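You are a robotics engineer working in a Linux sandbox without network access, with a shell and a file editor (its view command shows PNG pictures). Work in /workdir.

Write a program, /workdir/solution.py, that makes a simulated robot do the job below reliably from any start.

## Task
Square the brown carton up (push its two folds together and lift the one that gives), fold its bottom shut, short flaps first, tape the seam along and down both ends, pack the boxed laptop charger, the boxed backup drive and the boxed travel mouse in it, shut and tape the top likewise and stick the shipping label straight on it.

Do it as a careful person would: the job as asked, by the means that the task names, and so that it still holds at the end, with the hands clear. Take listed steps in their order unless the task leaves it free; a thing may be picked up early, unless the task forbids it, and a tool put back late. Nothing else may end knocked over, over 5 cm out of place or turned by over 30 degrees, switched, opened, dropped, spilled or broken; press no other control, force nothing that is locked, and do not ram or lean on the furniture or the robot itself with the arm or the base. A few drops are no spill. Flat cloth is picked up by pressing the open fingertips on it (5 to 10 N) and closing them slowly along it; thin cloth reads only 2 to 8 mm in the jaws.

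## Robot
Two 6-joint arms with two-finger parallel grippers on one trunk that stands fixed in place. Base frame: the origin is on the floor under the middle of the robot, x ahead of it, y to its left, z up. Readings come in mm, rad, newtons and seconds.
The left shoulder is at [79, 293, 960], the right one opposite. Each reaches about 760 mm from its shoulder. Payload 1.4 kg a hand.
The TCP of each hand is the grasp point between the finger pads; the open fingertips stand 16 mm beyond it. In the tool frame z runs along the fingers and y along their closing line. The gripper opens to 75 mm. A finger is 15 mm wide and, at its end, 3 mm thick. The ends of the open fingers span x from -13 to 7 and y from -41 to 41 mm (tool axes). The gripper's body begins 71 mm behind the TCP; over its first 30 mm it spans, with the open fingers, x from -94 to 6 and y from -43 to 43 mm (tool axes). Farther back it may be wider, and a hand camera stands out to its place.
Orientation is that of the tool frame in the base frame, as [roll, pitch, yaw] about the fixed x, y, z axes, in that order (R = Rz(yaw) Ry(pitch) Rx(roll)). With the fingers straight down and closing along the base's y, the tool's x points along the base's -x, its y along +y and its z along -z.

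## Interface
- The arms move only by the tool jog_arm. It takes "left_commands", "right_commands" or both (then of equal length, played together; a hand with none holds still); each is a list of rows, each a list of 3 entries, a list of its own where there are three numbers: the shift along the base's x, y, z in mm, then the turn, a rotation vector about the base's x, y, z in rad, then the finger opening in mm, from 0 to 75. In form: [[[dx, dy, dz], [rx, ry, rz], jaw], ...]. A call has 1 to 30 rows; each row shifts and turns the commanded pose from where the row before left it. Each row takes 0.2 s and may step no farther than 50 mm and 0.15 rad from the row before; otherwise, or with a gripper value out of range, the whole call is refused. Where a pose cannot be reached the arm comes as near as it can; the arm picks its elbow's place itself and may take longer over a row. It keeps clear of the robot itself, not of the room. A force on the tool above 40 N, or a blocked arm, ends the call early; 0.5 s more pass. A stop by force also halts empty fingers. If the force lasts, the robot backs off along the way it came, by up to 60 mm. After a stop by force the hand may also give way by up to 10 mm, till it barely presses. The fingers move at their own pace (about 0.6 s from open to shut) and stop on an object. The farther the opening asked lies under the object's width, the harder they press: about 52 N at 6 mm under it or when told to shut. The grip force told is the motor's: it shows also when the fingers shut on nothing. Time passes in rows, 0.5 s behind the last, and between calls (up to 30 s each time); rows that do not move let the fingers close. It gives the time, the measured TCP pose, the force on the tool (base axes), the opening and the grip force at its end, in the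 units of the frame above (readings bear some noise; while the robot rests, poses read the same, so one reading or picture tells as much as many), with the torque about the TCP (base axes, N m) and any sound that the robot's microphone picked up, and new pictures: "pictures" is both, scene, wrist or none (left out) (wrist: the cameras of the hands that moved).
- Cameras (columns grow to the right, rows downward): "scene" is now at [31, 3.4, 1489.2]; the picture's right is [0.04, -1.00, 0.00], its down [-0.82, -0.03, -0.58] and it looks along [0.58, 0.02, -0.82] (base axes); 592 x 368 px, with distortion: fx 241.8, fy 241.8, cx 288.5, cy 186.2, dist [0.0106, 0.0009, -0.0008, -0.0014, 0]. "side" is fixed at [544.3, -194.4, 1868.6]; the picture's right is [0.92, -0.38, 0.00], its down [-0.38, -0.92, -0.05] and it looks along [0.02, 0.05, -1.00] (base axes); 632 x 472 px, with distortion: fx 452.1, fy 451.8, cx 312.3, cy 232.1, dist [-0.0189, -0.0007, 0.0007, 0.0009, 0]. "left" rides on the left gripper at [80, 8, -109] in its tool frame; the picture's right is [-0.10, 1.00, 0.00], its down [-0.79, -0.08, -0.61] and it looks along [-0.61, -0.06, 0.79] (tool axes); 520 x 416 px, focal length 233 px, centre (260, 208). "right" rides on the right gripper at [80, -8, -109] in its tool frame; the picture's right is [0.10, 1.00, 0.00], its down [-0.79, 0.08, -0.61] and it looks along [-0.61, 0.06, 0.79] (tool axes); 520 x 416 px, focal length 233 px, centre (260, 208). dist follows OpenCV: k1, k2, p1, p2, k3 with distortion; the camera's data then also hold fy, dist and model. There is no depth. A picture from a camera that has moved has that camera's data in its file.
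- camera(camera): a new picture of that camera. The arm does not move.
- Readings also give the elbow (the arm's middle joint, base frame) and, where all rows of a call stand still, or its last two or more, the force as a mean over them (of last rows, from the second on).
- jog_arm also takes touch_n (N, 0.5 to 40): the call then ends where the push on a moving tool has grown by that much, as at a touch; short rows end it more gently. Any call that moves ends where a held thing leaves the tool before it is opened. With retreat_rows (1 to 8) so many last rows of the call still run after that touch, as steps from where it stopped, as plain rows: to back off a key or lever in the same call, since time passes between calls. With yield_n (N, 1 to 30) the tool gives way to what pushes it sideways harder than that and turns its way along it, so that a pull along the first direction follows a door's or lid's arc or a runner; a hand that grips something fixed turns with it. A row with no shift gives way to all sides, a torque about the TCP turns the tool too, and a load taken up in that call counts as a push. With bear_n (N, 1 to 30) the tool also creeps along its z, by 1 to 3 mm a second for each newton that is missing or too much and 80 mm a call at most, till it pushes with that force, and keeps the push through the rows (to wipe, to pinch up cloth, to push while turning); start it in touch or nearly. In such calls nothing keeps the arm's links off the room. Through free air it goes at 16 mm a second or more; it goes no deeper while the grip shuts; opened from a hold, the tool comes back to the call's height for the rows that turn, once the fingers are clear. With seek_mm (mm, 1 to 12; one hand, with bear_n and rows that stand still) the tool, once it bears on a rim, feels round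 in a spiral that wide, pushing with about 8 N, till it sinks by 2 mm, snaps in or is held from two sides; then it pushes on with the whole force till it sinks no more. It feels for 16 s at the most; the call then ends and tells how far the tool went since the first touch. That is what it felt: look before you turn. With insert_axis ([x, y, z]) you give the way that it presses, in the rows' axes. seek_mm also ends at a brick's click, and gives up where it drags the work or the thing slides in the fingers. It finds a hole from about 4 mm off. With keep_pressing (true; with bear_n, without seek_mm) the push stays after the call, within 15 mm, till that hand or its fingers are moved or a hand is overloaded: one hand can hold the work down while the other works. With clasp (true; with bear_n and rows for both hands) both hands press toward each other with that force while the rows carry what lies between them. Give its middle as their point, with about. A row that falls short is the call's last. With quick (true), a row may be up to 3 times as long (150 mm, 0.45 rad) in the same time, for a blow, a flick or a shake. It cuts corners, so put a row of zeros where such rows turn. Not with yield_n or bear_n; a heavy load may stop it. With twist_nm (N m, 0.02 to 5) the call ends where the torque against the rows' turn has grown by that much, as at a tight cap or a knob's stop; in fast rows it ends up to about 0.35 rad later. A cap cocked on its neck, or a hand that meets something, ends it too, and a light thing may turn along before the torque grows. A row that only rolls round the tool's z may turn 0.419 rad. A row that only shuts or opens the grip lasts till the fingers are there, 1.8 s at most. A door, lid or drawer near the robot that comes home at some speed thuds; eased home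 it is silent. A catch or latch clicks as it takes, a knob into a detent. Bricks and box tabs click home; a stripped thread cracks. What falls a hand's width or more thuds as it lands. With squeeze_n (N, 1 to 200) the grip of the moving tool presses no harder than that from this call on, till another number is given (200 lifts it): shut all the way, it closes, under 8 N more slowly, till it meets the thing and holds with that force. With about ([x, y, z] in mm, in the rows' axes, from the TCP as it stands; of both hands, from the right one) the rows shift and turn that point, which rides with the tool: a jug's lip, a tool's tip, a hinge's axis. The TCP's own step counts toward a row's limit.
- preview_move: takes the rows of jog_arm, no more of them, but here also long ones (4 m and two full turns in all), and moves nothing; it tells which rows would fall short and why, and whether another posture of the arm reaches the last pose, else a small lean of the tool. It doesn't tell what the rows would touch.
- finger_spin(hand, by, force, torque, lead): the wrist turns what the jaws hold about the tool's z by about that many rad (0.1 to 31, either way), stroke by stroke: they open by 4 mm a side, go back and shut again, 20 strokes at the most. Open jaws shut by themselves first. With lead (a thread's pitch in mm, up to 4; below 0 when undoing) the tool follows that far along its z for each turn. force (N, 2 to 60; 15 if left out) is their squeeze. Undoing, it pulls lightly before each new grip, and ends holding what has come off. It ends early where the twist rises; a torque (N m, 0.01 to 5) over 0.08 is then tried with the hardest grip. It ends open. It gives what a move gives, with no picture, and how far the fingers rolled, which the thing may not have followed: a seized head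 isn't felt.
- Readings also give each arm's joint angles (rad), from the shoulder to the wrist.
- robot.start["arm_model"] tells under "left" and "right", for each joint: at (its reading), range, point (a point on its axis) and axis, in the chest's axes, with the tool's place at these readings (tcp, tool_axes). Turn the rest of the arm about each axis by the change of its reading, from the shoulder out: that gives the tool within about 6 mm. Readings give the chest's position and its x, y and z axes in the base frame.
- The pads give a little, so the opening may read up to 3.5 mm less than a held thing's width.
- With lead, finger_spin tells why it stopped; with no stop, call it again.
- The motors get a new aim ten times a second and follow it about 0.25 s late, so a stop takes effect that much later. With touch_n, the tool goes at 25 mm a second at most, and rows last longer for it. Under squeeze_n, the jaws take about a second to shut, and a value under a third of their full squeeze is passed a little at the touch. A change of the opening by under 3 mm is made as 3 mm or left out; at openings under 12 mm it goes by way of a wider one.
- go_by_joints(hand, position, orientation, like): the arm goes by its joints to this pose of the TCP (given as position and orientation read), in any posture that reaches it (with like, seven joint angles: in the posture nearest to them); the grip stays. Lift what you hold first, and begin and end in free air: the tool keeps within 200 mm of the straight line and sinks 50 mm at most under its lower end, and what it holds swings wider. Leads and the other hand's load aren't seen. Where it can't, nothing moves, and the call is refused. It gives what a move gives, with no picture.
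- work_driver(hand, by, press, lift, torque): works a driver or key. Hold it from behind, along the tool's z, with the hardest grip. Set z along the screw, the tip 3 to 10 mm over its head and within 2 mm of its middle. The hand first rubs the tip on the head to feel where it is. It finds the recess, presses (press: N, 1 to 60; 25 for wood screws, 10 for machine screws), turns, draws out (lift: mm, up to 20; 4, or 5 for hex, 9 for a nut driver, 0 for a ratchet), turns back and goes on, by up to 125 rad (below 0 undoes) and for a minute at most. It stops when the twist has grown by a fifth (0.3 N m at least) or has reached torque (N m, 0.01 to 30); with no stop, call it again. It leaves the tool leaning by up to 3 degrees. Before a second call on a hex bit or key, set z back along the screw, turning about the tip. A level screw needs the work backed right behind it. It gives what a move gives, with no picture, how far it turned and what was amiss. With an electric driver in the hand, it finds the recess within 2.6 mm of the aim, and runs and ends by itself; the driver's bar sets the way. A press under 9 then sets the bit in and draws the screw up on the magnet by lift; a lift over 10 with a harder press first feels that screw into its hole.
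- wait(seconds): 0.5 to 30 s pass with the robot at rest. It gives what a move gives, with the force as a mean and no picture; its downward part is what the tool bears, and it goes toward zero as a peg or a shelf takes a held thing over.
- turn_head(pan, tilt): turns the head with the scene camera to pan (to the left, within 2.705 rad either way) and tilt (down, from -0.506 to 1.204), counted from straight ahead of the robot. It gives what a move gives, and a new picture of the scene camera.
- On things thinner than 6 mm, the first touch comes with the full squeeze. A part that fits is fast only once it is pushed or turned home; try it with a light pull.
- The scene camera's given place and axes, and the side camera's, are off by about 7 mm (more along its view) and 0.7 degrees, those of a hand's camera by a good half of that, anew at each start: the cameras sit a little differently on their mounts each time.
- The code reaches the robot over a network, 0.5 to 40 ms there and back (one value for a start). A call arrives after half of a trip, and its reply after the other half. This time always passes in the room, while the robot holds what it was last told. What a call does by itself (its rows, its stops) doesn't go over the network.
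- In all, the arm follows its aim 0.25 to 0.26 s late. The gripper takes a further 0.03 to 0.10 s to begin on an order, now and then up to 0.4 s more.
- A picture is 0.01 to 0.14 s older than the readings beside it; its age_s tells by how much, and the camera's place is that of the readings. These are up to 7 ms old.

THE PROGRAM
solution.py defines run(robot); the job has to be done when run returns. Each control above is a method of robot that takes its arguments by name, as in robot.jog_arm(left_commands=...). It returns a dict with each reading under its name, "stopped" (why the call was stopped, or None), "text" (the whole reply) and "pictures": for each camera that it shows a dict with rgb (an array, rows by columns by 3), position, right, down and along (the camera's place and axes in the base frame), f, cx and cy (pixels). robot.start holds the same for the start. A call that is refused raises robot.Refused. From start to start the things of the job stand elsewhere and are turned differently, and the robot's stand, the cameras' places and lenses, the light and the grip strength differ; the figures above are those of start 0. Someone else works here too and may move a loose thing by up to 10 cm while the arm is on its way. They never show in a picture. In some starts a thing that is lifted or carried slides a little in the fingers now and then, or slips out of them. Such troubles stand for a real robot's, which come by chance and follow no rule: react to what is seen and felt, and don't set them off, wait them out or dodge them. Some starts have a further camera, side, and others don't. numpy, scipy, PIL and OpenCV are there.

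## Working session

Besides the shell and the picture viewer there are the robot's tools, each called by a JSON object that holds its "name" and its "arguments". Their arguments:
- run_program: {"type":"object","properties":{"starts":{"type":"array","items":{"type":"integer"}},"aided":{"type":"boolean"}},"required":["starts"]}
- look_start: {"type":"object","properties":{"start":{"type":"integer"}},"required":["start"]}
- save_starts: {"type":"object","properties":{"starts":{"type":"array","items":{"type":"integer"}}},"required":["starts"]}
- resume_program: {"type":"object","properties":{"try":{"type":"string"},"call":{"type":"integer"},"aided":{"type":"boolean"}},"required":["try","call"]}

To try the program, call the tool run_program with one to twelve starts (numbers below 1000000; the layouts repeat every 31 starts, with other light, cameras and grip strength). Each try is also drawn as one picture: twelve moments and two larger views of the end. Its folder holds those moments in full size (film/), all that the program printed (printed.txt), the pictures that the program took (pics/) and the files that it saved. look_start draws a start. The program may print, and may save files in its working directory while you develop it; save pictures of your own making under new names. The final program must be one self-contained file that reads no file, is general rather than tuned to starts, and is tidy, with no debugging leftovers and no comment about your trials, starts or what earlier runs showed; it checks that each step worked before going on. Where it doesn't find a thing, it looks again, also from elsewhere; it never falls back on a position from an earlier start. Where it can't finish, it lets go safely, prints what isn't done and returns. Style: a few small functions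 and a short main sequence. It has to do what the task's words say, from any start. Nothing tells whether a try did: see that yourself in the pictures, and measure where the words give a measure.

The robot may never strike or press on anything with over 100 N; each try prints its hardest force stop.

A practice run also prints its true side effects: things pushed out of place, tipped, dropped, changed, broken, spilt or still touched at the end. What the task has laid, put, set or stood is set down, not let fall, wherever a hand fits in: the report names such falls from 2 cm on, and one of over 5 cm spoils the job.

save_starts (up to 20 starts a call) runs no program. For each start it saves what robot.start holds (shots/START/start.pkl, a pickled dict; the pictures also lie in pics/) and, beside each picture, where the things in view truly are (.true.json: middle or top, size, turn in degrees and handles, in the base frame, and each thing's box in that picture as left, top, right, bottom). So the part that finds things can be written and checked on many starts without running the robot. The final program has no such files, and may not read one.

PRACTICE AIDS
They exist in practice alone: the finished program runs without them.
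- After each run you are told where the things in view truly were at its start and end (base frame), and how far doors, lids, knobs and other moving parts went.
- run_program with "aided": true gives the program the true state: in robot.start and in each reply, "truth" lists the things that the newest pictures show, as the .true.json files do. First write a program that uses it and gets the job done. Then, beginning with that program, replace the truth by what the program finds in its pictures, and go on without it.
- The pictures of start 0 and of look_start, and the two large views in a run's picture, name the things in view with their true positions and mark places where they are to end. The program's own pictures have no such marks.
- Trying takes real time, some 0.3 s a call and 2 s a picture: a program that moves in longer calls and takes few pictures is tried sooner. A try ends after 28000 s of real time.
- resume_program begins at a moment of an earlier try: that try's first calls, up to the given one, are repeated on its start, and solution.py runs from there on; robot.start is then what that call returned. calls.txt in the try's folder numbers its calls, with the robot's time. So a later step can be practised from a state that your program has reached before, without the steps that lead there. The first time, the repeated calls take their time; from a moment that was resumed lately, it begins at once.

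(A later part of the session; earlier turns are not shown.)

```bash
cd /workdir && cat src/10_base.py src/40_arms.py src/45_plan.py
```

```text
"""Square up a flat carton, shut and tape its bottom, pack it, shut and tape its top, label it.

Lengths are in mm, forces in N, angles in degrees (joint angles and rotation vectors in rad).
"""
import re
from collections import namedtuple
from contextlib import suppress
from copy import deepcopy
from functools import cache, partial
from itertools import cycle, groupby, product

import cv2
import numpy as np
from scipy.ndimage import binary_fill_holes
from scipy.spatial.distance import cdist
from scipy.spatial.transform import Rotation

X, Y, Z = np.eye(3)
ZERO = np.zeros(3)
HANDS = ('left', 'right')
CAMERAS = ('scene', *HANDS)
BENCH, ROOM_LEFT = 740.0, 480.0


class Trouble(Exception):
    """A step did not work."""


def succeeds(step, *arguments):
    try:
        step(*arguments)
    except Trouble:
        return False
    return True


# ---------------------------------------------------------------- geometry

def unit(v):
    return np.asarray(v, float) / np.linalg.norm(v)


def rot(vector):
    return cv2.Rodrigues(np.asarray(vector, float))[0]


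def rotvec(matrix):
    return Rotation.from_matrix(matrix).as_rotvec()


def turn(axis, degrees):
    return rot(np.asarray(axis) * np.radians(degrees))


def mix(a, b, degrees):
    """Direction a, swung by an angle toward the perpendicular direction b."""
    return a * np.cos(np.radians(degrees)) + b * np.sin(np.radians(degrees))


def level(heading):
    return mix(X, Y, heading)


def heading_of(v):
    return np.degrees(np.arctan2(v[1], v[0]))


def wrap(degrees, period=360):
    return (degrees + period / 2) % period - period / 2


def on_bench(p, height=0.0):
    return np.array([p[0], p[1], BENCH + height])


def frame(fingers, camera_side):
    """Tool frame with the fingers along one direction and the camera toward another."""
    z = unit(fingers)
    x = unit(camera_side - z * (z @ camera_side))
    return np.column_stack([x, np.cross(z, x), z])


def reaching(heading, slope, roll=0.0):
    """Tool frame whose fingers point along a heading and down by a slope, camera below."""
    ahead = level(heading)
    return frame(mix(ahead, -Z, slope), mix(-Z, -ahead, slope)) @ turn(Z, roll)


# ---------------------------------------------------------------- the arms' build

JOINT_MIN = np.array([-2.583, -1.536, 0.035, -1.536, 0.035, -2.059])
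JOINT_MAX = np.array([3.019, 2.059, 3.054, 1.536, 3.107, 2.059])
JOINT_SWEEP = np.array([450, 300, 300, 250, 200, 100])
STIFFNESS = np.array([330e3, 400e3, 280e3, 14e3, 12e3, 10e3])
LINKS = np.array([[0, 0, 0], [20, 0, 0], [20, 0, 264], [265, 0, 324], [339, 0, 324],
                  [374.3, 0, 324], [505.3, 0, 280.0]])
LINK_WEIGHTS, FLEX = [0, 0, 12, 5, 4.5, 8, 3], 1.05e-6
SIDE = {'left': 1, 'right': -1}
TIP = np.array([-3, 0, 16.0])


def shoulder(hand):
    return np.array([60, 300 * SIDE[hand], 960.0])


def forward(hand, joints):
    """Points on the six joint axes and the TCP, the tool frame, and the axes."""
    side = SIDE[hand]
    points = LINKS + shoulder(hand)
    axes = np.array([-side * Z, Y, Y, Y, side * Z, -side * X])
    tool = np.column_stack([-Z, Y, X])
    for j, angle in enumerate(joints - np.array([0, 0, np.pi / 2, 0, np.pi / 2, 0])):
        step = rot(axes[j] * angle)
        points[j + 1:] = points[j] + (points[j + 1:] - points[j]) @ step.T
        axes[j + 1:] = axes[j + 1:] @ step.T
        tool = step @ tool
    return points, tool, axes


def inverse(hand, tcp, tool):
    """Joint angles for a pose, and the room (degrees, or mm / 2 of reach) left to the limits."""
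    side = SIDE[hand]
    wrist = tcp - tool @ [44, 0, 166.3] - shoulder(hand)
    swing = np.arctan2(wrist[1], wrist[0])
    local = rot(-swing * Z) @ tool
    pitch = np.arctan2(-local[2, 2], local[0, 2])
    pitch += 2 * np.pi * (pitch < -2)
    yaw = np.arcsin(np.clip(local[1, 2], -1, 1))
    out = np.hypot(wrist[0], wrist[1]) - 20 - 74 * np.cos(pitch)
    up = wrist[2] + 74 * np.sin(pitch)
    upper, fore, span = 264, np.hypot(245, 60), np.hypot(out, up)
    bend = np.arccos(np.clip((span ** 2 + upper ** 2 - fore ** 2) / (2 * span * upper), -1, 0.996))
    lift = np.arctan2(out, up) - bend
    dip = np.arctan2(upper * np.cos(lift) - up, out - upper * np.sin(lift)) + np.arctan2(60, 245)
    rest = (rot(pitch * Y) @ rot(yaw * Z)).T @ local
    joints = np.array([-side * swing, lift, dip - lift + np.pi / 2, pitch - dip,
                       np.pi / 2 + side * yaw, -side * np.arctan2(rest[2, 1], rest[1, 1])])
    room = np.degrees(min((joints - JOINT_MIN).min(), (JOINT_MAX - joints).min()))
    return joints, min(room, (upper + fore - span) / 2)


def droop(hand, joints):
    """How far the links bend under their own weight, as joint angles."""
    points, _, axes = forward(hand, joints)
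    moments = np.cross(points[None] - points[:6, None], -Z) * np.triu([LINK_WEIGHTS] * 6)[..., None]
    return FLEX * (axes * moments.sum(1)).sum(1)


def true_arm(hand, joints, errors):
    """Like forward, for an arm whose errors are six joint offsets and a shift."""
    points, tool, axes = forward(hand, joints + errors[:6] + droop(hand, joints))
    return points + errors[6:9], tool, axes


# ---------------------------------------------------------------- moving the arms

Aim = namedtuple('Aim', 'point tool jaw force at', defaults=(None, ZERO, TIP))
Aim.__doc__ = 'The tool point at goes to point and exerts force there; jaw None leaves the grip.'
Load = namedtuple('Load', 'weight middle bulk', defaults=(0.0, ZERO, ZERO[None]))
Load.__doc__ = 'What a hand holds: its weight, its middle and points that outline it, in the tool frame.'
GIVE, GENTLY = np.r_[[0.28] * 3, [0.03] * 3], {'touch_n': 14}
REST = np.array([0.0, -0.3, 1.35, 0.55, 1.57, 0.0])


def tcp_of(aim):
    return aim.point - aim.tool @ aim.at


def aim_of(hand, joints):
    points, tool, _ = forward(hand, joints)
    return Aim(points[-1] + tool @ TIP, tool)


def backed(aim, distance, jaw=None):
    return aim._replace(point=aim.point - distance * aim.tool[:, 2], jaw=jaw)


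def between(a, b, share):
    start = tcp_of(a) + a.tool @ b.at
    return Aim(start + share * (b.point - start), rot(share * rotvec(b.tool @ a.tool.T)) @ a.tool,
               b.jaw, a.force + share * (b.force - a.force), b.at)


class Bot:
    """The robot, with its arms' errors taken out as far as the pictures have shown them."""

    def __init__(self, robot):
        self.robot, self.reply, self.rested, self.belief = robot, robot.start, None, Belief()
        self.belief.set('scene', 0, HEAD_SIGMA)
        self.mounts, self.sent, self.aims, self.bench_colours = {}, {}, {}, {}
        self.jaws, self.heard, self.homes, self.edge = dict.fromkeys(HANDS, 75.0), [], {}, None
        self.loads, self.adrift, self.fixtures = dict.fromkeys(HANDS, Load()), set(), []
        for hand in HANDS:
            self.belief.set(hand, 0, ARM_SIGMA)
            self.take_up(hand)
            self.aims[hand] = self.where(hand)
            (tcp, tool), (eye, axes) = self.sent[hand], camera_pose(robot.start['pictures'][hand])
            self.mounts[hand] = tool.T @ (eye - tcp), tool.T @ axes

    def take_up(self, hand):
        """Note that the hand's commanded pose is now the measured one."""
        self.sent[hand] = (np.array(self.reply[hand + '_position'], float),
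                           Rotation.from_euler('xyz', self.reply[hand + '_orientation']).as_matrix())

    def anchor(self, hand):
        """Command the hand's present goal anew as an absolute pose; it has to be in free air."""
        tcp, tool = self.sent[hand]
        with suppress(self.robot.Refused):
            self.reply = self.robot.go_by_joints(
                hand=hand, position=tcp.tolist(), orientation=Rotation.from_matrix(tool).as_euler('xyz').tolist(),
                like=list(self.reply[hand + '_joint angles']))
            self.adrift.discard(hand)

    def readings(self, hand):
        return np.delete(self.reply[hand + '_joint angles'], 2)

    def joints(self, hand):
        """The joint readings, less what the links give under load."""
        return self.readings(hand) - GIVE * (inverse(hand, *self.sent[hand])[0] - self.readings(hand))

    def where(self, hand, at=TIP):
        points, tool, _ = true_arm(hand, self.joints(hand), self.belief[hand])
        return Aim(points[-1] + tool @ at, tool, at=at)

    def gap(self, hand):
        return self.reply[hand + '_finger_gap']

    def force(self, hand):
        return np.array(self.reply.get(hand + '_mean force', self.reply[hand + '_contact_force']))

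    def shifted(self, hand, shift=ZERO, **changes):
        return self.aims[hand]._replace(point=self.aims[hand].point + shift, **{'jaw': None, **changes})

    def command(self, hand, aim):
        """The joint command that brings the true tool to the aim, bearing its force and load."""
        errors = self.belief[hand]
        joints = inverse(hand, tcp_of(aim) - errors[6:9], aim.tool)[0]
        points, _, axes = forward(hand, joints)
        weight, middle, _ = self.loads[hand]
        moments = (np.cross(aim.point - points[:6], aim.force)
                   + np.cross(tcp_of(aim) + aim.tool @ middle - points[:6], weight * Z))
        bearing = (1 + GIVE) * (axes * moments).sum(1) / STIFFNESS
        return joints - errors[:6] - droop(hand, joints) + bearing

    def move(self, speed=25, swing=0.11, hold=1, options={}, **paths):
        """Move the named hands in step, on straight lines through an aim or a list of aims."""
        paths = {hand: path if isinstance(path, list) else [path] for hand, path in paths.items()}
        stages = []
        for goals in zip(*paths.values()):
            legs = [(hand, self.aims[hand], goal) for hand, goal in zip(paths, goals)]
            count = int(max(max(np.linalg.norm(b.point - between(a, b, 0).point) / speed,
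                                np.linalg.norm(rotvec(b.tool @ a.tool.T)) / swing,
                                np.linalg.norm(b.force - a.force) / 4) for _, a, b in legs) + 0.999) or 1
            stages += [{hand: (self.command(hand, between(a, b, (k + 1) / count)), b.jaw) for hand, a, b in legs}
                       for k in range(count)]
            self.aims.update(zip(paths, goals))
        self.play(stages, hold, **options)

    def arrive(self, hand, aim, speed=10):
        """Move to an aim, and lead the command on by what the joints' friction has left; gives that lead."""
        self.move(speed, options=GENTLY, **{hand: aim})
        lead = np.clip(0.8 * (aim.point - self.where(hand, aim.at).point), -8, 8)
        if np.linalg.norm(lead) > 2:
            self.move(options=GENTLY, **{hand: self.shifted(hand, lead)})
        return lead

    def follow(self, hand, aims):
        """Push through some aims, leading the command on where the hand lags sideways; gives its last miss."""
        lead = ZERO
        for aim in aims:
            self.move(10, **{hand: aim._replace(point=aim.point + lead)})
            miss = self.where(hand, aim.at).point - aim.point
            lead = np.clip(lead - 0.6 * miss * [1, 1, 0], -12, 12)
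        return miss

    def travel(self, hold=1, **goals):
        """Move the named hands through free air by their joints, to aims or joint angles."""
        legs = {}
        for hand, goal in goals.items():
            goal = goal if isinstance(goal, Aim) else aim_of(hand, goal)
            legs[hand] = inverse(hand, *self.sent[hand])[0], self.command(hand, goal), goal.jaw
            self.aims[hand] = goal
        count = int(max(abs(b - a) @ [9, 6, 6, 5, 5, 4] for a, b, _ in legs.values()) * 0.8) + 2
        shares = (1 - np.cos(np.pi * np.arange(1, count + 1) / count)) / 4 + np.arange(1, count + 1) / count / 2
        self.play([{hand: (a + share * (b - a), jaw) for hand, (a, b, jaw) in legs.items()} for share in shares], hold)

    def grip(self, hand, jaw, squeeze=200):
        self.move(hold=3 if squeeze == 200 else 7, options={'squeeze_n': squeeze}, **{hand: self.shifted(hand, jaw=jaw)})
        return self.gap(hand)

    def rows_to(self, stage):
        """The rows that lead each hand on to a joint command and an opening."""
        changes = {}
        for hand, (joints, jaw) in stage.items():
            points, tool, _ = forward(hand, np.clip(joints, JOINT_MIN + 0.005, JOINT_MAX - 0.005))
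            changes[hand] = points[-1] - self.sent[hand][0], rotvec(tool @ self.sent[hand][1].T)
            self.sent[hand] = points[-1], tool
            self.jaws[hand] = self.jaws[hand] if jaw is None else float(jaw)
        parts = int(max(max(np.linalg.norm(shift) / 49, np.linalg.norm(spin) / 0.147)
                        for shift, spin in changes.values())) + 1
        return [{hand: [(shift / parts).tolist(), (spin / parts).tolist(), self.jaws[hand]]
                 for hand, (shift, spin) in changes.items()}] * parts

    def play(self, stages, hold, **options):
        """Send stages of joint commands.

        A call that is cut short is a trouble, unless open jaws only lost touch or a pose was just out of reach.
        """
        rows = [(k, row) for k, stage in enumerate(stages + stages[-1:] * hold) for row in self.rows_to(stage)]
        for first in range(0, len(rows), 30):
            commands = {hand + '_commands': [row[hand] for _, row in rows[first:first + 30]] for hand in stages[0]}
            self.reply = self.robot.jog_arm(pictures='none', **options, **commands)
            stop, text = self.reply['stopped'], self.reply['text']
            self.heard += re.findall(r'\w+', ' '.join(re.findall(r'heard: (.*)', text)))
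            if not stop and 'out of reach' not in text:
                continue
            halted = HANDS if stop else stages[0]
            for hand in halted:
                self.take_up(hand)
            self.adrift.update(() if stop else halted)
            lost = re.search(r'row (\d+) \((\w+) hand\): the held thing left', stop or '')
            short = re.search(r'row (\d+): [^;]*; short by ([\d.]+) mm', text)
            if lost and self.jaws[lost[2]] > 0:
                self.note('harmless', stop)
                kept = {hand: (self.command(hand, self.aims[hand]), None) for hand in halted}
                done = min(rows[first + int(lost[1]) - 1][0], len(stages) - 1)
                return self.play([kept | stage for stage in stages[done:]], hold, **options)
            if short and not stop and float(short[2]) < 25:
                self.note('SHORT', short[0])
                left = stages[rows[first + int(short[1]) - 1][0] + 1:]
                return left and self.play(left, hold, **options)
            self.aims |= {hand: self.where(hand) for hand in halted}
            self.loads |= {lost[2]: Load()} if lost else {}
            raise Trouble(stop or 'a pose is out of reach')

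    def snap(self, camera):
        """A view from a camera, once the soft joints have come to rest."""
        if self.reply is not self.rested:
            self.reply = self.rested = self.robot.wait(seconds=0.8)
        picture = self.robot.camera(camera=camera)['pictures'][camera]
        if camera == 'scene':
            view = View(camera, picture)
        else:
            view = View(camera, picture, self.joints(camera), self.mounts[camera])
        view.place(self.belief)
        for hand in set(HANDS) - {camera}:
            view.hide(balls(hand, self.where(hand), self.gap(hand))[0], RADII)
        if camera in self.bench_colours:
            view.classify(self.bench_colours[camera])
        return view


# ---------------------------------------------------------------- keeping clear

HAND_BALLS = np.array(
    [[x, side * y, 16 - 87 * t, 3 + 2 * t, side] for t in np.linspace(0.15, 1, 6) for side in (1, -1)
     for x in np.linspace(-9 - 81 * t, 3, 2 + int(4 * t)) for y in {2 + 3 * t, min(27 * t, 20)}]
    + [[x, y, z, 10, 0] for x in range(-84, 0, 20) for y in (-33, 0, 33) for z in (-81, -93)]
    + [[x, y, -72, 2, 0] for x in (-93, 5) for y in range(-42, 43, 21)]
    + [[x, 58 * side, -88, 10, -side] for x in (-84, -60) for side in (1, -1)]
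    + [[-44, 0, z, 31, 0] for z in (-115, -140, -166)]
    + [[x, 0, -126, 6, 0] for x in range(0, 61, 15)] + [[86, 0, -124, 17, 0]], float)
RADII = np.r_[HAND_BALLS[:, 3], [28] * 2, [38, 42], [36] * 12]
BERTHS = np.r_[np.maximum(HAND_BALLS[:, 3] + 4, 1.65 * HAND_BALLS[:, 3] - 1), 36, 36, 50, 46, 46, 46, 50, 56, 70, 90, 112,
               112, 90, 80, 80, 80]
FROM_TIP = np.r_[np.clip((TIP[2] - HAND_BALLS[:, 2]) / 100, 0.15, 1), [1] * 16]
FURNITURE = [(Z[None], BENCH, True), (-Y[None], -ROOM_LEFT, False),
             (*faces(slab('dark', np.array([40, 0, 770]), 138 * X, 448 * Y, 96 * Z)), False),
             (*faces(slab('dark', np.array([10, 0, 860]), 70 * X, 70 * Y, 700 * Z)), False)]


def balls(hand, aim, jaw):
    """Centres of balls that fill the hand and the arm, and the room to the joints' limits."""
    joints, room = inverse(hand, tcp_of(aim), aim.tool)
    points, _, axes = forward(hand, joints)
    local = HAND_BALLS[:, :3] + HAND_BALLS[:, 4:] * jaw / 2 * Y
    motor = points[4] + 0.19 * (points[3] - points[4]) + np.outer([52, 76], SIDE[hand] * axes[4])
    return np.vstack([tcp_of(aim) + local @ aim.tool.T, motor, np.linspace(points[4], points[3], 2),
                      np.linspace(points[3], points[2], 7), np.linspace(points[2], points[1], 5)]), room


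def obstacles(bot, ignore=(), touched=()):
    """The faces of the things' solids, and whether the fingertips are meant to touch them."""
    return bot.fixtures + [(*faces(solid), name in touched) for name in bot.belief.shapes if name not in ('mat', *ignore)
                           for solid in bot.belief.solids(name)]


def gap_round(centres, walls, other):
    """The least clearance of an arm's balls from obstacles and from the other arm's balls."""
    gaps = []
    for normals, offsets, touched in walls + FURNITURE:
        gap = (centres @ normals.T - offsets).max(1) - RADII
        gaps.append((gap + 2) / FROM_TIP if touched else gap)
    if other is not None:
        gaps.append((cdist(centres, other[0]) - BERTHS).min(1) - BERTHS)
    return np.min(gaps)


def ease(hand, aim, jaw, walls, other=None):
    """How freely the hand stands there: the least of its clearance (mm) and its joints' room."""
    centres, room = balls(hand, aim, jaw)
    return min(2 * room, gap_round(centres, walls, other))


def clearance(points, walls):
    return min((points @ normals.T - offsets).max(1).min() for normals, offsets, _ in walls)


def edge_points(solids):
    return np.vstack([row for solid in solids for row in np.linspace(solid.corners, np.roll(solid.corners, 1, 0), 9)])


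def other_hand(hand):
    return HANDS[hand == 'left']


def best_of(options, scores, enough=np.inf):
    """The option whose least score is the highest, or the first that has enough; and that score."""
    best, highest = None, -np.inf
    for option in options:
        least = enough
        for score in scores(option):
            least = min(least, score)
            if least <= highest:
                break
        else:
            best, highest = option, least
        if highest >= enough:
            break
    return best, highest


def choose(bot, hand, plans, scenes, beside=(None,), enough=25, needed=-8, spare=0):
    """The plan (a list of aims) whose tightest aim is the easiest; earlier plans win ties.

    scenes are the obstacles, and beside the other hand's aims, at each step of a plan. spare is reach kept in hand.
    """
    mate, farther = other_hand(hand), spare * X - bot.belief[hand][6:9]
    others = [aim and balls(mate, aim, bot.jaws[mate] if aim.jaw is None else aim.jaw) for aim in beside]

    def eases(plan):
        jaw = bot.jaws[hand]
        yield from (2 * inverse(hand, tcp_of(aim) + farther, aim.tool)[1] for aim in plan)
        for aim, walls, other in zip(plan, cycle(scenes), cycle(others)):
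            jaw = jaw if aim.jaw is None else aim.jaw
            yield ease(hand, aim, jaw, walls, other)
    best, least = best_of(plans, eases, enough)
    bot.note('ease', hand, round(least), describe(best[0].tool))
    if least < needed:
        raise Trouble(f'the {hand} hand finds no room')
    return best


TOOLS = [reaching(heading, slope, roll) for slope in (60, 70, 50, 80, 40, 30, 20)
         for heading in range(-140, 141, 20) for roll in range(-180, 180, 30)]


def ways_between(hand, start, end):
    """Lists of joint angles to pass between two postures, the shortest first."""
    def above(joints):
        points, tool, _ = forward(hand, joints)
        lifted = [inverse(hand, points[-1] + up * Z - back * tool[:, 2], tool)[0]
                  for up, back in ((80, 0), (50, 60), (150, 30), (0, 60))]
        return [[], *([np.clip(q, JOINT_MIN + 0.1, JOINT_MAX - 0.1)] for q in lifted)]
    middles = [[], [(start + end) / 2 + [0, -0.3, -0.1, 0.2, 0, 0]], [(start + end) / 4 + REST / 2], [REST],
               [np.r_[q[0], REST[1:3], q[3:]] for q in (start, end)]]
    return sorted((a + b + c for a, b, c in product(above(start), middles, above(end))), key=len)


def go(bot, hand, goal):
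    """Travel through free air to an aim or to joint angles, by the simplest way that is clear."""
    goal = goal if isinstance(goal, Aim) else aim_of(hand, goal)
    start, end = bot.joints(hand), inverse(hand, tcp_of(goal), goal.tool)[0]
    walls, mate, jaw = obstacles(bot), other_hand(hand), bot.jaws[hand] if goal.jaw is None else goal.jaw
    other = balls(mate, bot.where(mate), bot.jaws[mate])

    def free(joints):
        aim = aim_of(hand, joints)
        return min(gap_round(balls(hand, aim, jaw)[0], walls, other),
                   clearance(tcp_of(aim) + bot.loads[hand].bulk @ aim.tool.T, walls + FURNITURE))
    ends = [(joints, free(joints)) for joints in (start, end)]

    @cache
    def spare(a, b):
        stops = np.linspace(a, b, int(abs(np.subtract(a, b)) @ JOINT_SWEEP / 25) + 3)[1:]
        return min(free(q) - min(20, *(gap + abs(q - there) @ JOINT_SWEEP / 12 for there, gap in ends)) for q in stops)

    def spares(way):
        stops = [tuple(q) for q in (start, *way, end)]
        return map(spare, stops, stops[1:])
    best, least = best_of(ways_between(hand, start, end), spares, -2)
    if least < -2: bot.note('way', hand, len(best), round(least), [round(gap) for _, gap in ends])  # DEV
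    for joints in best:
        bot.travel(hold=0, **{hand: joints})
    bot.travel(**{hand: goal})
    if hand in bot.adrift or np.linalg.norm(bot.where(hand, goal.at).point - goal.point) > 14:
        bot.note('ANCHOR', hand, bot.where(hand, goal.at).point - goal.point)
        bot.anchor(hand)


def pointing_at(hand, target, distance):
    """Aims from which the hand's camera has the target in the free half of its picture."""
    straight = heading_of(target - shoulder(hand))
    for slope in (55, 45, 65, 35, 80):
        for heading in straight - SIDE[hand] * np.array([25, 10, 40, -5]):
            tool = reaching(heading, slope)
            yield [Aim(target - tool @ [10, 0, distance], tool, 75)]
```

```bash
cd /workdir && cat src/50_survey.py src/30_things.py && cat solution.py
```

```text
# ---------------------------------------------------------------- finding things

LOOKOUTS = {
    'left': [[-0.03, 0.17, 2.35, -0.34, 1.0, -1.58], [0.64, 0.64, 1.41, 0.59, 0.81, -1.64],
             [0.65, 1.04, 0.84, 0.46, 1.23, 0.03], [1.21, 0.63, 1.3, 1.11, 2.16, -1.3],
             [0.98, 1.06, 0.77, 0.91, 2.31, -1.88], [1.0, 1.0, 0.81, 1.01, 2.31, 1.01],
             [0.66, 0.42, 1.81, 0.23, 1.72, 1.69], [0.4, -0.5, 2.54, 0.35, 1.58, 0.11],
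             [0.03, 0.64, 1.8, 1.19, 0.57, 1.04]],
    'right': [[0.24, 0.37, 1.76, 0.7, 1.55, 0.54], [0.57, 1.12, 0.78, 1.3, 0.82, 0.99],
              [0.09, 0.38, 1.93, 0.4, 0.84, 1.42], [0.79, 0.51, 1.96, -0.41, 2.04, 1.45],
              [-0.49, -0.04, 2.5, -0.18, 1.44, 0.9], [-0.36, -0.24, 2.64, 0.09, 0.91, -0.82],
              [0.2, 0.77, 1.14, 1.11, 0.85, -1.86], [-0.37, 0.2, 1.89, 1.07, 1.54, -1.78],
              [0.94, 0.85, 1.26, 0.44, 2.17, -1.37]]}


def look_around(bot):
    """Pictures from the head, and from each hand in postures that span its joints."""
    bot.travel(left=REST, right=REST)
    views = [bot.snap('scene')]
    for hand in HANDS:
        for joints in LOOKOUTS[hand]:
            bot.travel(**{hand: np.array(joints)})
            views.append(bot.snap(hand))
        bot.travel(**{hand: REST})
    return views


ROUGHLY = (40, 28, 20, 14)
SOUGHT = {
    'mat': ([mat_shape], range(-45, 45, 3)),
    'carton': ([flat_shape], range(-150, 30, 3)),
    'gun': ([gun_shape, overturned_shape], range(-180, 180, 6)),
    'feeder': ([feeder_shape], range(-174, 0, 6)),
    **{name: ([partial(item_shape, name)], range(0, 180, 6)) for name in ITEMS}}


def taken_places(bot, name):
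    """Where an item is not sought: at the gun and the carton, whose tape has an item's colour."""
    return [(bot.belief[other], radius) for other, radius in (('gun', 70), ('carton', 120))
            if name in ITEMS and other in bot.belief.slots]


def likeliest(bot, views, name):
    """The shape, pose and score with which a thing shows best."""
    shapes, turns = SOUGHT[name]
    return max(((shape, *search(views, shape, turns, taken=taken_places(bot, name))) for shape in shapes),
               key=lambda found: found[2])


def find(bot, views, name, least=0.33):
    """Search the pictures for a thing, and believe it to be where it shows best; tells whether it does show."""
    shape, pose, score = likeliest(bot, views, name)
    bot.note('find', name, pose, round(score, 2), SOUGHT[name][0].index(shape))
    if score > least:
        bot.belief.set(name, pose, [10, 10, 6], shape)
    return score > least


def front_edge(view):
    """The inward normal and the offset of the bench's front edge."""
    grid = bench_grid(0, 5)[18:80, 80:210]
    votes = sum(view.sample(view.masks[colour], grid) for colour in ('bench', 'mat', 'card')).ravel() - 0.5
    options = []
    for heading in range(-60, 61):
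        depths = grid.reshape(-1, 3) @ level(heading)
        order = np.argsort(-depths)
        sums = np.cumsum(votes[order])
        options.append((sums.max(), heading, depths[order][sums.argmax()]))
    _, heading, offset = max(options)
    return level(heading), offset + 9


def inboard(bot, pose, margin):
    """The pose, moved ahead if need be to lie a margin behind the bench's edge."""
    normal, offset = bot.edge
    return pose + max(0, offset + margin - on_bench(pose) @ normal) / normal[0] * X


def survey(bot):
    views = look_around(bot)
    for camera in CAMERAS:
        bot.bench_colours[camera] = np.median([v.bench_colour() for v in views if v.camera == camera], 0)
    for view in views:
        view.classify(bot.bench_colours[view.camera])
    if not any([find(bot, views[:1], name, 0.1) for name in ('mat', 'carton')]):
        raise Trouble('the bench is not in sight')
    refine(bot.belief, views, (32, 24, 16, 10, 6), rough=True)
    missing = [name for name in SOUGHT if name not in bot.belief.slots and not find(bot, views, name)]
    refine(bot.belief, views, (12, 8, 6, 4, 4))
    bot.edge = front_edge(views[0])
    bot.note('edge', round(heading_of(bot.edge[0])), round(bot.edge[1]), 'errs', bot.errs())
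    for name in missing:
        seek(bot, name)
    bot.fixtures = [(*faces(leaflet_space(bot.belief, bot.edge[0])), False)]


def seek(bot, name, hands=HANDS):
    """Look for a loose thing from the head, and from the free hands: where it seems to be, then all over the bench."""
    near = on_bench(bot.belief[name] if name in bot.belief.slots else bot.where(hands[0]).point)
    places, visited = [near] + [on_bench(place) for place in ((480, -500), (480, -170), (480, 160), (300, -600))], []
    for hand in hands:
        go(bot, hand, REST)
        bot.anchor(hand)
    views = [bot.snap('scene')]
    while len(visited) < 7:
        _, pose, score = likeliest(bot, views, name)
        spots = [spot for spot in [on_bench(pose)] * int(score > 0.15) + places
                 if all(np.linalg.norm(spot - other) > 60 for other in visited)]
        if not spots:
            break
        visited.append(spots[0])
        hand = min(hands, key=lambda hand: np.linalg.norm(spots[0] - shoulder(hand)))
        if succeeds(look_at, bot, hand, spots[0], 5):
            views.append(bot.snap(hand))
            go(bot, hand, REST)
        if find(bot, views, name):
            refine(bot.belief, views, (14, 9, 6, 4), ['mat', name])
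            return
    raise Trouble(f'the {name} is not to be found')


def look_at(bot, hand, target, needed=-8):
    plans = pointing_at(hand, target, 260)
    go(bot, hand, choose(bot, hand, plans, [obstacles(bot)], [bot.where(other_hand(hand))], needed=needed)[0])


def refit(bot, views, name, reaches, names=None, least=0.13):
    """Fit a thing to some views, roughly first if only some things count; if it then shows badly, search for it."""
    pose, before = bot.belief[name], deepcopy(bot.belief)
    if names:
        refine(bot.belief, views, ROUGHLY, [name], rough=True)
    if refine(bot.belief, views, reaches, names)[name] > least:
        return

    def hull(place):
        solids = before.shapes[name](np.r_[place, pose[3:]])
        corners = np.vstack([solid.corners for solid in solids])
        return [Solid(solids[0].colour, np.vstack([corners, corners * [1, 1, 0] + BENCH * Z]))]
    for view in views:
        view.place(before)
    bot.belief = deepcopy(before)
    bot.belief.mean[before.slots[name][:3]] = search(views, hull, pose[2] + np.arange(-60, 61, 4))[0]
    bot.belief.loosen(name, np.pad([15, 15, 8], (0, len(pose) - 3)))
    bot.note('RELOCATE', pose, bot.belief[name])
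    refine(bot.belief, views, ROUGHLY, [name], rough=True)
    if refine(bot.belief, views, reaches, names)[name] < 0.3:
        bot.belief = before


def watch_carton(bot, slack):
    """Look at the carton from the head and from both hands."""
    bot.belief.loosen('carton', slack)
    for hand in HANDS:
        go(bot, hand, REST)
    views = [bot.snap('scene')]
    for hand in HANDS:
        look_at(bot, hand, on_bench(bot.belief['carton'], 90))
    refit(bot, views + [bot.snap(hand) for hand in HANDS], 'carton', (10, 6, 4, 4), ['mat', 'carton'], 0.28)


def glance(bot, cameras, name, slack, reaches=(16, 10, 6, 4)):
    """Correct the belief about a thing that may have moved by about slack, by pictures from where the hands are."""
    bot.belief.loosen(name, slack)
    refit(bot, [bot.snap(camera) for camera in cameras], name, reaches)


def confirm(bot, name, hand):
    """Make sure that a loose thing is still where it was, and correct the belief."""
    views, before = [bot.snap(camera) for camera in ('scene', hand)], bot.belief[name]
    pose, score = search(views, bot.belief.shapes[name], SOUGHT[name][1], before, taken_places(bot, name))
    bot.note('confirm', name, round(score, 2), before, pose)
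    if score < 0.25 or np.hypot(*(pose - before)[:2]) > 18 or abs(wrap(pose[2] - before[2], 180)) > 14:
        raise Trouble(f'the {name} has been moved')
    bot.belief.loosen(name, [4, 4, 3])
    refine(bot.belief, views, (14, 9, 6, 4))


def let_go(bot, hand):
    """Lower what the hand holds till it rests, open the fingers, and draw back."""
    bot.aims[hand] = bot.where(hand)
    if bot.loads[hand].weight and bot.gap(hand) > 8:
        for _ in range(40):
            if (not succeeds(partial(bot.move, 5, options=GENTLY, **{hand: bot.shifted(hand, -15 * Z)}))
                    or bot.where(hand).point[2] > bot.aims[hand].point[2] + 14):
                break
    bot.loads[hand], bot.aims[hand] = Load(), bot.where(hand)
    if bot.aims[hand].point[2] < BENCH + 300:
        succeeds(bot.grip, hand, min(75, bot.gap(hand) + 15))
        succeeds(partial(bot.move, 15, **{hand: slid_off(bot.shifted(hand, 15 * Z))}))


def recover(bot, name, hands):
    for hand in hands:
        let_go(bot, hand)
    seek(bot, name, hands)


def persist(bot, name, hands, step, *arguments, tries=4):
    """Do a step with a loose thing; after a trouble let go, look for the thing, and try again."""
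    for _ in range(tries - 1):
        try:
            return step(bot, *arguments)
        except Trouble as trouble:
            bot.note('RETRY', name, trouble)
            recover(bot, name, hands)
    return step(bot, *arguments)


# ---------------------------------------------------------------- the things' shapes

ITEMS = {'charger': ('blue', 120, 55, 34), 'drive': ('green', 100, 52, 24), 'mouse': ('orange', 95, 56, 36)}
LONG, SHORT, FLAP, BOARD = 210.0, 150.0, 76.0, 3.5
WALL = 91.0
UPSIDE_DOWN, UPRIGHT = WALL + FLAP, WALL + BOARD


def placed(pose):
    """Origin on the bench and the two level axes of a pose [x, y, turn, ...]."""
    return on_bench(pose), level(pose[2]), level(pose[2] + 90)


def mat_shape(pose):
    origin, u, v = placed(pose)
    return [slab('mat', origin, 179.7 * u, 179.7 * v, 0.1 * Z)]


def leaflet_space(belief, back):
    """Where the leaflet leans on its stand, just behind the mat and the flat carton."""
    mat, side = on_bench(belief['mat']), np.cross(Z, back)
    foot = 32 + max(((solid.corners - mat) @ back).max() for name in ('mat', 'carton') for solid in belief.solids(name))
    return slab('white', mat + (foot + 58) * back - 20 * side, 58 * back, 230 * side, 275 * Z + 90 * back)


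def item_shape(name, pose):
    colour, length, width, height = ITEMS[name]
    origin, u, v = placed(pose)
    return [slab(colour, origin, (length - 0.7) / 2 * u, (width - 0.7) / 2 * v, (height - 0.5) * Z)]


def creases(pose):
    """The four creases of the lying carton [x, y, turn, opening]: the low fold first, the high third."""
    origin, u, _ = placed(pose)
    low, up = origin - LONG / 2 * u + BOARD * Z, SHORT * mix(u, Z, pose[3])
    return [low, low + LONG * u, low + LONG * u + up, low + up]


def tube_shape(pose):
    """The carton lying on a long wall; its bottom flaps point toward -v."""
    v, corners, solids = placed(pose)[2], creases(pose), []
    for k, (a, b) in enumerate(zip(corners, corners[1:] + corners[:1])):
        along, half = unit(b - a), WALL / 2 - 4 * (k % 2)
        skin = BOARD * np.cross(v, along)
        solids.append(slab('card', (a + b) / 2, (b - a) / 2, half * v, skin))
        solids.append(slab('card', (a + b) / 2, (b - a) / 2 - 3 * along, (half + FLAP) * v, skin))
    return solids


def flat_shape(pose):
    return tube_shape([*pose[:3], 2])


def hinges(rim, pose):
    """Middle, half length and inward direction of the upper hinges of the standing carton.

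    The pose is [x, y, turn, skew, then the four flaps' angles]; turn is the heading of its
    left end, and the hinges come in the order left, right, near, far.
    """
    middle, along, across = on_bench(pose, rim), level(pose[2]), level(pose[2] - 90 + pose[3])
    ends = [(middle + side * (LONG + BOARD) / 2 * along - 4 * Z, SHORT / 2 * across, side * np.cross(across, Z))
            for side in (1, -1)]
    return ends + [(middle - side * (SHORT + BOARD) / 2 * across, LONG / 2 * along, side * np.cross(along, Z))
                   for side in (1, -1)]


def box_shape(rim, pose):
    solids = []
    for (middle, half, inward), angle in zip(hinges(rim, pose), pose[4:]):
        drop, flap = (middle[2] - BENCH) / 2 * Z, FLAP / 2 * mix(Z, inward, angle)
        skin = BOARD * mix(-inward, Z, angle)
        solids.append(slab('card', middle - drop + BOARD / 2 * inward, half, drop, -BOARD * inward))
        solids.append(slab('card', middle + flap - skin / 2, half - 3 * unit(half), flap, skin))
    return solids


def gun_shape(pose):
    """The tape gun on its side, about the roll's middle; u runs from the handle to the roller."""
    origin, u, v = placed(pose)
    ring = np.array([mix(u, v, angle) for angle in range(0, 360, 20)])
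    return [prism('orange', origin + 4 * Z + 54 * ring, 50 * Z), prism('red', origin + 53 * Z + 38.3 * ring, 2 * Z),
            slab('red', origin - 127 * u - 26.5 * v + 14 * Z, 64 * u, 10.5 * v, 30 * Z)]


def overturned_shape(pose):
    """The tape gun on its other side, with its steel plate up."""
    origin, u, v = placed(pose)
    u, up = mix(u, Z, 4), mix(Z, -u, 4)
    ring = np.array([mix(u, v, angle) for angle in range(0, 360, 20)])
    plate = np.array([[-80, -12], [27, -14], [104, 56], [94, 64], [-80, 44]]) @ [u, v]
    return [prism('orange', origin + 4 * up + 54 * ring, 50 * up), prism('steel', origin + 56 * up + plate, 2 * up),
            slab('red', origin - 127 * u + 26.5 * v + 14 * up, 64 * u, 10.5 * v, 30 * up)]


def feeder_shape(pose):
    """The label feeder and the label on it, about the label's middle; u runs across the label."""
    origin, u, v = placed(pose)
    return [slab('dark', origin + 26 * v, 60 * u, 59 * v, 74 * Z),
            slab('white', origin + 75 * Z, 38.5 * u, 57.5 * v, 0.1 * Z)]
import sys; sys.path.insert(0,'/workdir/tools')
from kit import *
@guard
def run(b):
    steps(b,0,0)
    persist(b,'gun',['right'],park_gun)
    flat=b.belief['carton']
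    for k in range(8):
        b.belief.set('carton',[462,-170,132,0,90,90,90,90],[1]*8,partial(box_shape,(UPRIGHT,UPSIDE_DOWN)[k%2]))
        gate,aside=gun_gate(b)
        b.belief.set('carton',flat,[1]*3,flat_shape)
        t=None
        try:
            park_gun(b);grip_gun(b,WORK_GRASP);t=b.reply['time'];h=hub_bounds(b);F=b.reply['right_gripper_force']
            def chk(tag): log('HUB',k,tag,'%.0f'%(b.reply['time']-t),I((hub_bounds(b)-h).ravel()),F,b.reply['right_gripper_force'],b.gap('right'))
            b.move(15,right=b.shifted('right',120*Z))
            b.travel(hold=0,right=aside);b.travel(right=gate);chk('gate')
            b.travel(hold=0,right=aside)
            park=inboard(b,PARKING,85)
            b.travel(right=gun_aim(park,WORK_GRASP,120));chk('back')
            lay_gun(b,WORK_GRASP,park)
        except Trouble as e:
            log('LOST',k,t and '%.0f'%(b.reply['time']-t),e)
            succeeds(recover,b,'gun',['right']) or recover(b,'gun',['right'])
```

```bash
cd /workdir && for s in 55 60 62 64 67; do echo "== 148_$s"; grep -E "FAILED|RETRY|TROUBLE|hub |find gun" runs/148_start$s/log.txt | cut -c1-170 | head -14; done; cat tools/kit.py | head -120
```

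```text
== 148_55
   # find gun [ 665. -510.   18.] 0.49 0
   # hub [  0. 149.  43. 295.] [ 0.  -1.   1.  -2.6]
  TROUBLE stopped in row 7 (left hand): the held thing left the tool; the commanded pose is now the measured o [] [array([459, 322, 838])]
   # RETRY mouse stopped in row 7 (left hand): the held thing left the tool; the commanded pose is now the measured one
  TROUBLE stopped in row 23 (right hand): the held thing left the tool; the commanded pose is now the measured [] [array([ 523, -582,  998])]
   # RETRY gun stopped in row 23 (right hand): the held thing left the tool; the commanded pose is now the measured one
   # find gun [ 515. -595.  102.] 0.19 0
   # find gun [ 530. -595.   96.] 0.19 0
   # find gun [ 530. -600.   96.] 0.18 0
   # find gun [ 530. -600.   96.] 0.18 0
   # find gun [ 530. -600.   96.] 0.18 0
   # find gun [ 545. -600.   90.] 0.18 0
FAILED Trouble('the gun is not to be found') [('steps', 145), ('tape_seam', 1983), ('persist', 1157), ('recover', 1147), ('seek', 1071)]
== 148_60
   # find gun [ 585. -575.    0.] 0.55 0
   # hub [  0. 149.  41. 281.] [0. 0. 0. 6.]
  TROUBLE stopped in row 5 (right hand): the held thing left the tool; the commanded pose is now the measured  [] [array([ 597, -300, 1125])]
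FAILED Trouble('stopped in row 5 (right hand): the held thing left the tool; the commanded pose is now the measured one') [('steps', 145), ('tape_seam', 1985), ('run_tape
== 148_62
   # find gun [ 560. -525.    0.] 0.56 0
   # hub [  0.  145.5  34.5 278. ] [ 0.   1.   0.5 -0.5]
  TROUBLE stopped in row 5 (right hand): the force on the tool changed by as much as was asked; the commanded  [] [array([399,  75, 774])]
   # RETRY charger stopped in row 5 (right hand): the force on the tool changed by as much as was asked; the commanded pose now lies on the row's line, as far along as th
   # hub [  0. 161.  98. 269.] [  0.   0. -76.  -1.]
   # RETRY gun the tape gun slides in the fingers
   # find gun [ 415. -600.   36.] 0.56 0
  TROUBLE stopped in row 30 (right hand): the held thing left the tool; the commanded pose is now the measured [] [array([ 570, -525, 1059])]
   # RETRY gun stopped in row 30 (right hand): the held thing left the tool; the commanded pose is now the measured one
   # find gun [ 680. -550.   96.] 0.49 0
   # RETRY gun the right hand finds no room
   # find gun [ 680. -555.   96.] 0.5 0
   # RETRY gun the right hand finds no room
   # find gun [ 680. -550.   96.] 0.49 0
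== 148_64
   # find gun [ 580. -535.    0.] 0.55 0
   # hub [  0.  136.   64.  284.9] [ 0.  -1.  -1.  10.1]
  TROUBLE stopped in row 5 (right hand): the held thing left the tool; the commanded pose is now the measured  [] [array([404,   7, 952])]
   # RETRY mouse stopped in row 5 (right hand): the held thing left the tool; the commanded pose is now the measured one
  TROUBLE stopped in row 4 (right hand): the held thing left the tool; the commanded pose is now the measured  [] [array([ 615, -381, 1086])]
   # RETRY gun stopped in row 4 (right hand): the held thing left the tool; the commanded pose is now the measured one
   # find gun [ 760. -500.  138.] 0.31 0
   # find gun [ 760. -500.  138.] 0.31 0
   # find gun [ 760. -500.  138.] 0.29 0
   # find gun [ 760. -500.  138.] 0.29 0
   # find gun [ 760. -500.  138.] 0.29 0
   # find gun [ 760. -500.  138.] 0.29 0
   # find gun [ 760. -500.  138.] 0.29 0
FAILED Trouble('the gun is not to be found') [('steps', 145), ('tape_seam', 1983), ('persist', 1157), ('recover', 1147), ('seek', 1071)]
== 148_67
   # find gun [ 570. -510.  -12.] 0.57 0
  TROUBLE stopped in row 30 (right hand): the held thing left the tool; the commanded pose is now the measured [] [array([ 579, -503, 1155])]
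   # RETRY gun stopped in row 30 (right hand): the held thing left the tool; the commanded pose is now the measured one
  TROUBLE stopped in row 1 (right hand): the held thing left the tool; the commanded pose is now the measured  [] [array([ 578, -495, 1157])]
FAILED Trouble('stopped in row 1 (right hand): the held thing left the tool; the commanded pose is now the measured one') [('steps', 145), ('tape_seam', 1983), ('persist'
"dev harness: logging, truth, checkpoints"
import sys,os,glob,pickle,time,traceback
sys.path[:0]=['/workdir/build']
import job
from job import *
np.set_printoptions(precision=1,suppress=True,linewidth=200)
def log(*a):
    with open('log.txt','a') as f: print(*a,file=f)
I=lambda v:np.round(v).astype(int)
class Proxy:
    def __init__(s,robot): s.r=robot;s.start=robot.start;s.Refused=robot.Refused;s.said=set();s.calls=0;s.truth={};s.seen=set();s.note(robot.start)
    def note(s,r):
        if r.get('truth'): s.seen={t['name'] for t in r['truth']}
        for t in r.get('truth') or []: s.truth[t['name']]=t
    def __getattr__(s,n):
        def f(**k):
            r=getattr(s.r,n)(**k);s.calls+=1;s.note(r)
            for l in r.get('text','').split('\n'):
                if any(w in l.lower() for w in('sound','heard','microphone')) and l.strip()!='heard: rip': log('   ~',l[:150])
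                elif n=='jog_arm' and not re.match(r'(time|left_|right_|chest|head pan|heard|$)',l) and l[:40] not in s.said: s.said.add(l[:40]);log('   ?',l[:500])
            return r
        return f
class Dev(Bot):
    heard=[];rested=None;gauge=0
    def play(s,stages,hold,**k):
        steps=stages[0]
        try: Bot.play(s,stages,hold,**k)
        except Trouble as e: log('  TROUBLE',str(e)[:100],[l[:400] for l in s.reply['text'].split('\n') if 'reach' in l],[I(s.where(h).point) for h in steps]);raise
        fr=[f for f in traceback.extract_stack() if f.name not in('play','move','travel','grip')][-1]
        for h in steps if fr.name not in('to','roll_over') else ():
            a=s.aims[h];w=s.where(h,a.at);q,m=inverse(h,tcp_of(a),a.tool)
            log('%s:%d'%(fr.name[:9],fr.lineno),'%.0f'%s.reply['time'],h[0],I(w.point),'e',I(w.point-a.point),I(np.degrees(rotvec(w.tool@a.tool.T))),'F',I(s.force(h)),'g%.0f'%s.gap(h),'!!%d'%m if m<3 else '')
    def miss(s):
        T=s.robot.truth;w=[T.get('brown carton '+n) for n in('left wall','right wall')]
        if None in w or not w[0]['name'] in s.robot.seen or not w[1]['name'] in s.robot.seen: return ''
        a,c=[np.array(x['centre']) for x in w];p=s.belief['carton'];e=p[:2]+s.gauge-(a+c)[:2]/2
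        return 'ERR along %.1f across %.1f yaw %.1f'%(e@level(p[2])[:2],e@level(p[2]-90)[:2],wrap(p[2]-heading_of(a-c),180))
    def errs(s): return errs(s.belief,{k:v for k,v in s.robot.truth.items()})
    def snap(s,c):
        v=Bot.snap(s,c);return v
    def mark(s,name):
        s.reply=s.robot.wait(seconds=0.5);d={k:v for k,v in s.__dict__.items() if k not in('robot','reply','rested')}
        pickle.dump((d,s.robot.calls,s.robot.truth,[s.reply[h+'_position'] for h in HANDS]),open('mark_%.1f.pkl'%s.reply['time'],'wb'));log('MARK',name,'call',s.robot.calls,'t',s.reply['time'])
    def show(s,tag='',cam='side'):
        r=s.robot.camera(camera=cam if cam in s.robot.start['pictures'] or s.has_side else 'scene');T=s.robot.truth;t=T.get('brown carton')
        if t: log('   >',tag,I(t['centre']),'yaw',t['yaw'],'tilt',t.get('tilt'),'old'*('brown carton' not in s.robot.seen),' '.join('%s=%s'%(''.join(w[0] for w in n.split()[2:]),t['now']) for n,t in sorted(T.items()) if 'now' in t and n in s.robot.seen and 'back wall' not in n and 'right wall' not in n and abs(t['now'])>1.5),[n for n in s.robot.seen if 'tape' in n and n!='red tape gun'] or '')
def fix(b): b.__dict__.setdefault('fixtures',[(*faces(leaflet_space(b.belief,b.edge[0])),False)])
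BORROW=[]
def begin(robot):
    p=Proxy(robot);st=robot.start
    if st['time']>0:
        found=[]
        for f in sorted(glob.glob('/workdir/runs/*/mark_*.pkl'))[::-1]:
            dt=abs(float(f.split('mark_')[1][:-4])-st['time'])
            if dt<.35:
                d,n,T,pos=pickle.load(open(f,'rb'));found.append((dt+max(np.abs(np.array(x)-st[h+'_position']).max() for h,x in zip(HANDS,pos)),len(found),f,d,n,T))
        if found and min(found)[0]<3:
            e,_,f,d,n,T=min(found)
            if e>.4:log('state mismatch',e,f)
            b=Dev.__new__(Dev);b.__dict__.update(d);b.loads={h:Load(*l) for h,l in b.loads.items()};b.__dict__.setdefault('homes',{});b.__dict__.setdefault('adrift',set());b.robot=p;b.reply=st;fix(b);p.calls=n;p.truth={**T,**p.truth};return b
        if BORROW:
            d,n,T,pos=pickle.load(open(sorted(glob.glob('/workdir/runs/%s/mark_*.pkl'%BORROW[0]),key=lambda f:float(f.split('mark_')[1][:-4]))[BORROW[1]],'rb'))
            b=Dev.__new__(Dev);b.__dict__.update(d);b.loads={h:Load() for h in HANDS};b.robot=p;b.reply=st;fix(b);p.calls=BORROW[2];p.truth={**T,**p.truth}
            for h in HANDS: b.take_up(h);b.aims[h]=b.where(h);b.jaws[h]=b.gap(h)
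            return b
        raise SystemExit('NO STATE %s %s %s'%(st['time'],st['left_position'],st['right_position']))
    b=Dev(p);b.has_side='side' in st['pictures'];return b
def describe(tool):
    heading, slope = heading_of(tool[:, 2]), np.degrees(np.arcsin(-tool[2, 2]))
    return round(heading), round(slope), round(heading_of((reaching(heading, slope).T @ tool)[:, 0]))
job.describe=describe;BOT=[];_refine=job.refine
def logged_refine(belief,views,reaches,names=None,rough=False):
    r=_refine(belief,views,reaches,names,rough)
    if BOT and not rough:
        f=sys._getframe(1);n=f.f_locals.get('name','carton');who=f.f_code.co_name;who=f.f_back.f_code.co_name if who=='refit' else who
        if who=='survey': log('   # fits',{k:round(float(v),2) for k,v in r.items()})
        else: log('   # fit',who,n,'%.2f'%r[n],belief[n],BOT[0].miss() if n=='carton' and len(belief[n])==8 else '')
    return r
job.refine=logged_refine
def note(s,*a): log('   #',*a)
Dev.note=note
def truths(T):
    o={}
    for n,k in(('charger','boxed laptop charger'),('drive','boxed backup drive'),('mouse','boxed travel mouse'),('feeder','shipping label'),('carton','brown carton')):
        if k in T:o[n]=np.r_[T[k]['centre'][:2],T[k]['yaw']]
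    if 'red tape gun' in T:t=T['red tape gun'];o['gun']=np.r_[(t['centre']+38.5*level(t['yaw'])+9.5*level(t['yaw']+90))[:2],t['yaw']]
    return o
def errs(belief,T):
    s=''
    for n,t in truths(T).items():
        if n in belief.slots:
            e=belief[n][:3]-t;e[2]=wrap(e[2],360 if n in('gun','feeder') else 180);s+=' %s %s'%(n[:2],e)
    return s
def pin(b):
    "shift the belief's gauge onto the truth (dev only)"
    T=truths(b.robot.truth);d=np.mean([T[n][:2]-b.belief[n][:2] for n in ITEMS],0);B=b.belief
    b.gauge=d;log('pinned',d)

def guard(f):
    def run(robot):
        b=begin(robot);BOT[:]=[b]
        try: f(b)
        except Exception as e:
            fr=traceback.extract_tb(e.__traceback__);log('FAILED',repr(e)[:150],[(x.name,x.lineno) for x in fr[2:8]]);b.show()
    return run
class DryRobot:
    "kinematic stand-in: goes exactly where it is told"
    Refused=RuntimeError
    def __init__(s,b): s.b=b;s.truth={};s.seen=set();s.calls=0;s.t=0;s.start=dict(pictures={})
    def reply(s,**k):
        r=dict(time=s.t,stopped=None,text='')
        for h in HANDS:
            p,R=s.b.sent[h];r.update({h+'_position':p,h+'_orientation':Rotation.from_matrix(R).as_euler('xyz'),h+'_joint angles':np.insert(inverse(h,p,R)[0],2,0),h+'_finger_gap':max(s.b.jaws[h],s.gap),h+'_contact_force':ZERO})
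        return r
    gap=2.5
    def jog_arm(s,**k): s.t+=.5+.2*len(k.get('left_commands',k.get('right_commands')));return s.reply()
    wait=reply
def dry(run,name=-1):
    "state of a checkpoint with a kinematic robot; pictures are skipped"
    f=sorted(glob.glob('/workdir/runs/%s*/mark_*.pkl'%run),key=lambda f:float(f.split('mark_')[1][:-4]))[name];d,n,T,pos=pickle.load(open(f,'rb'))
```

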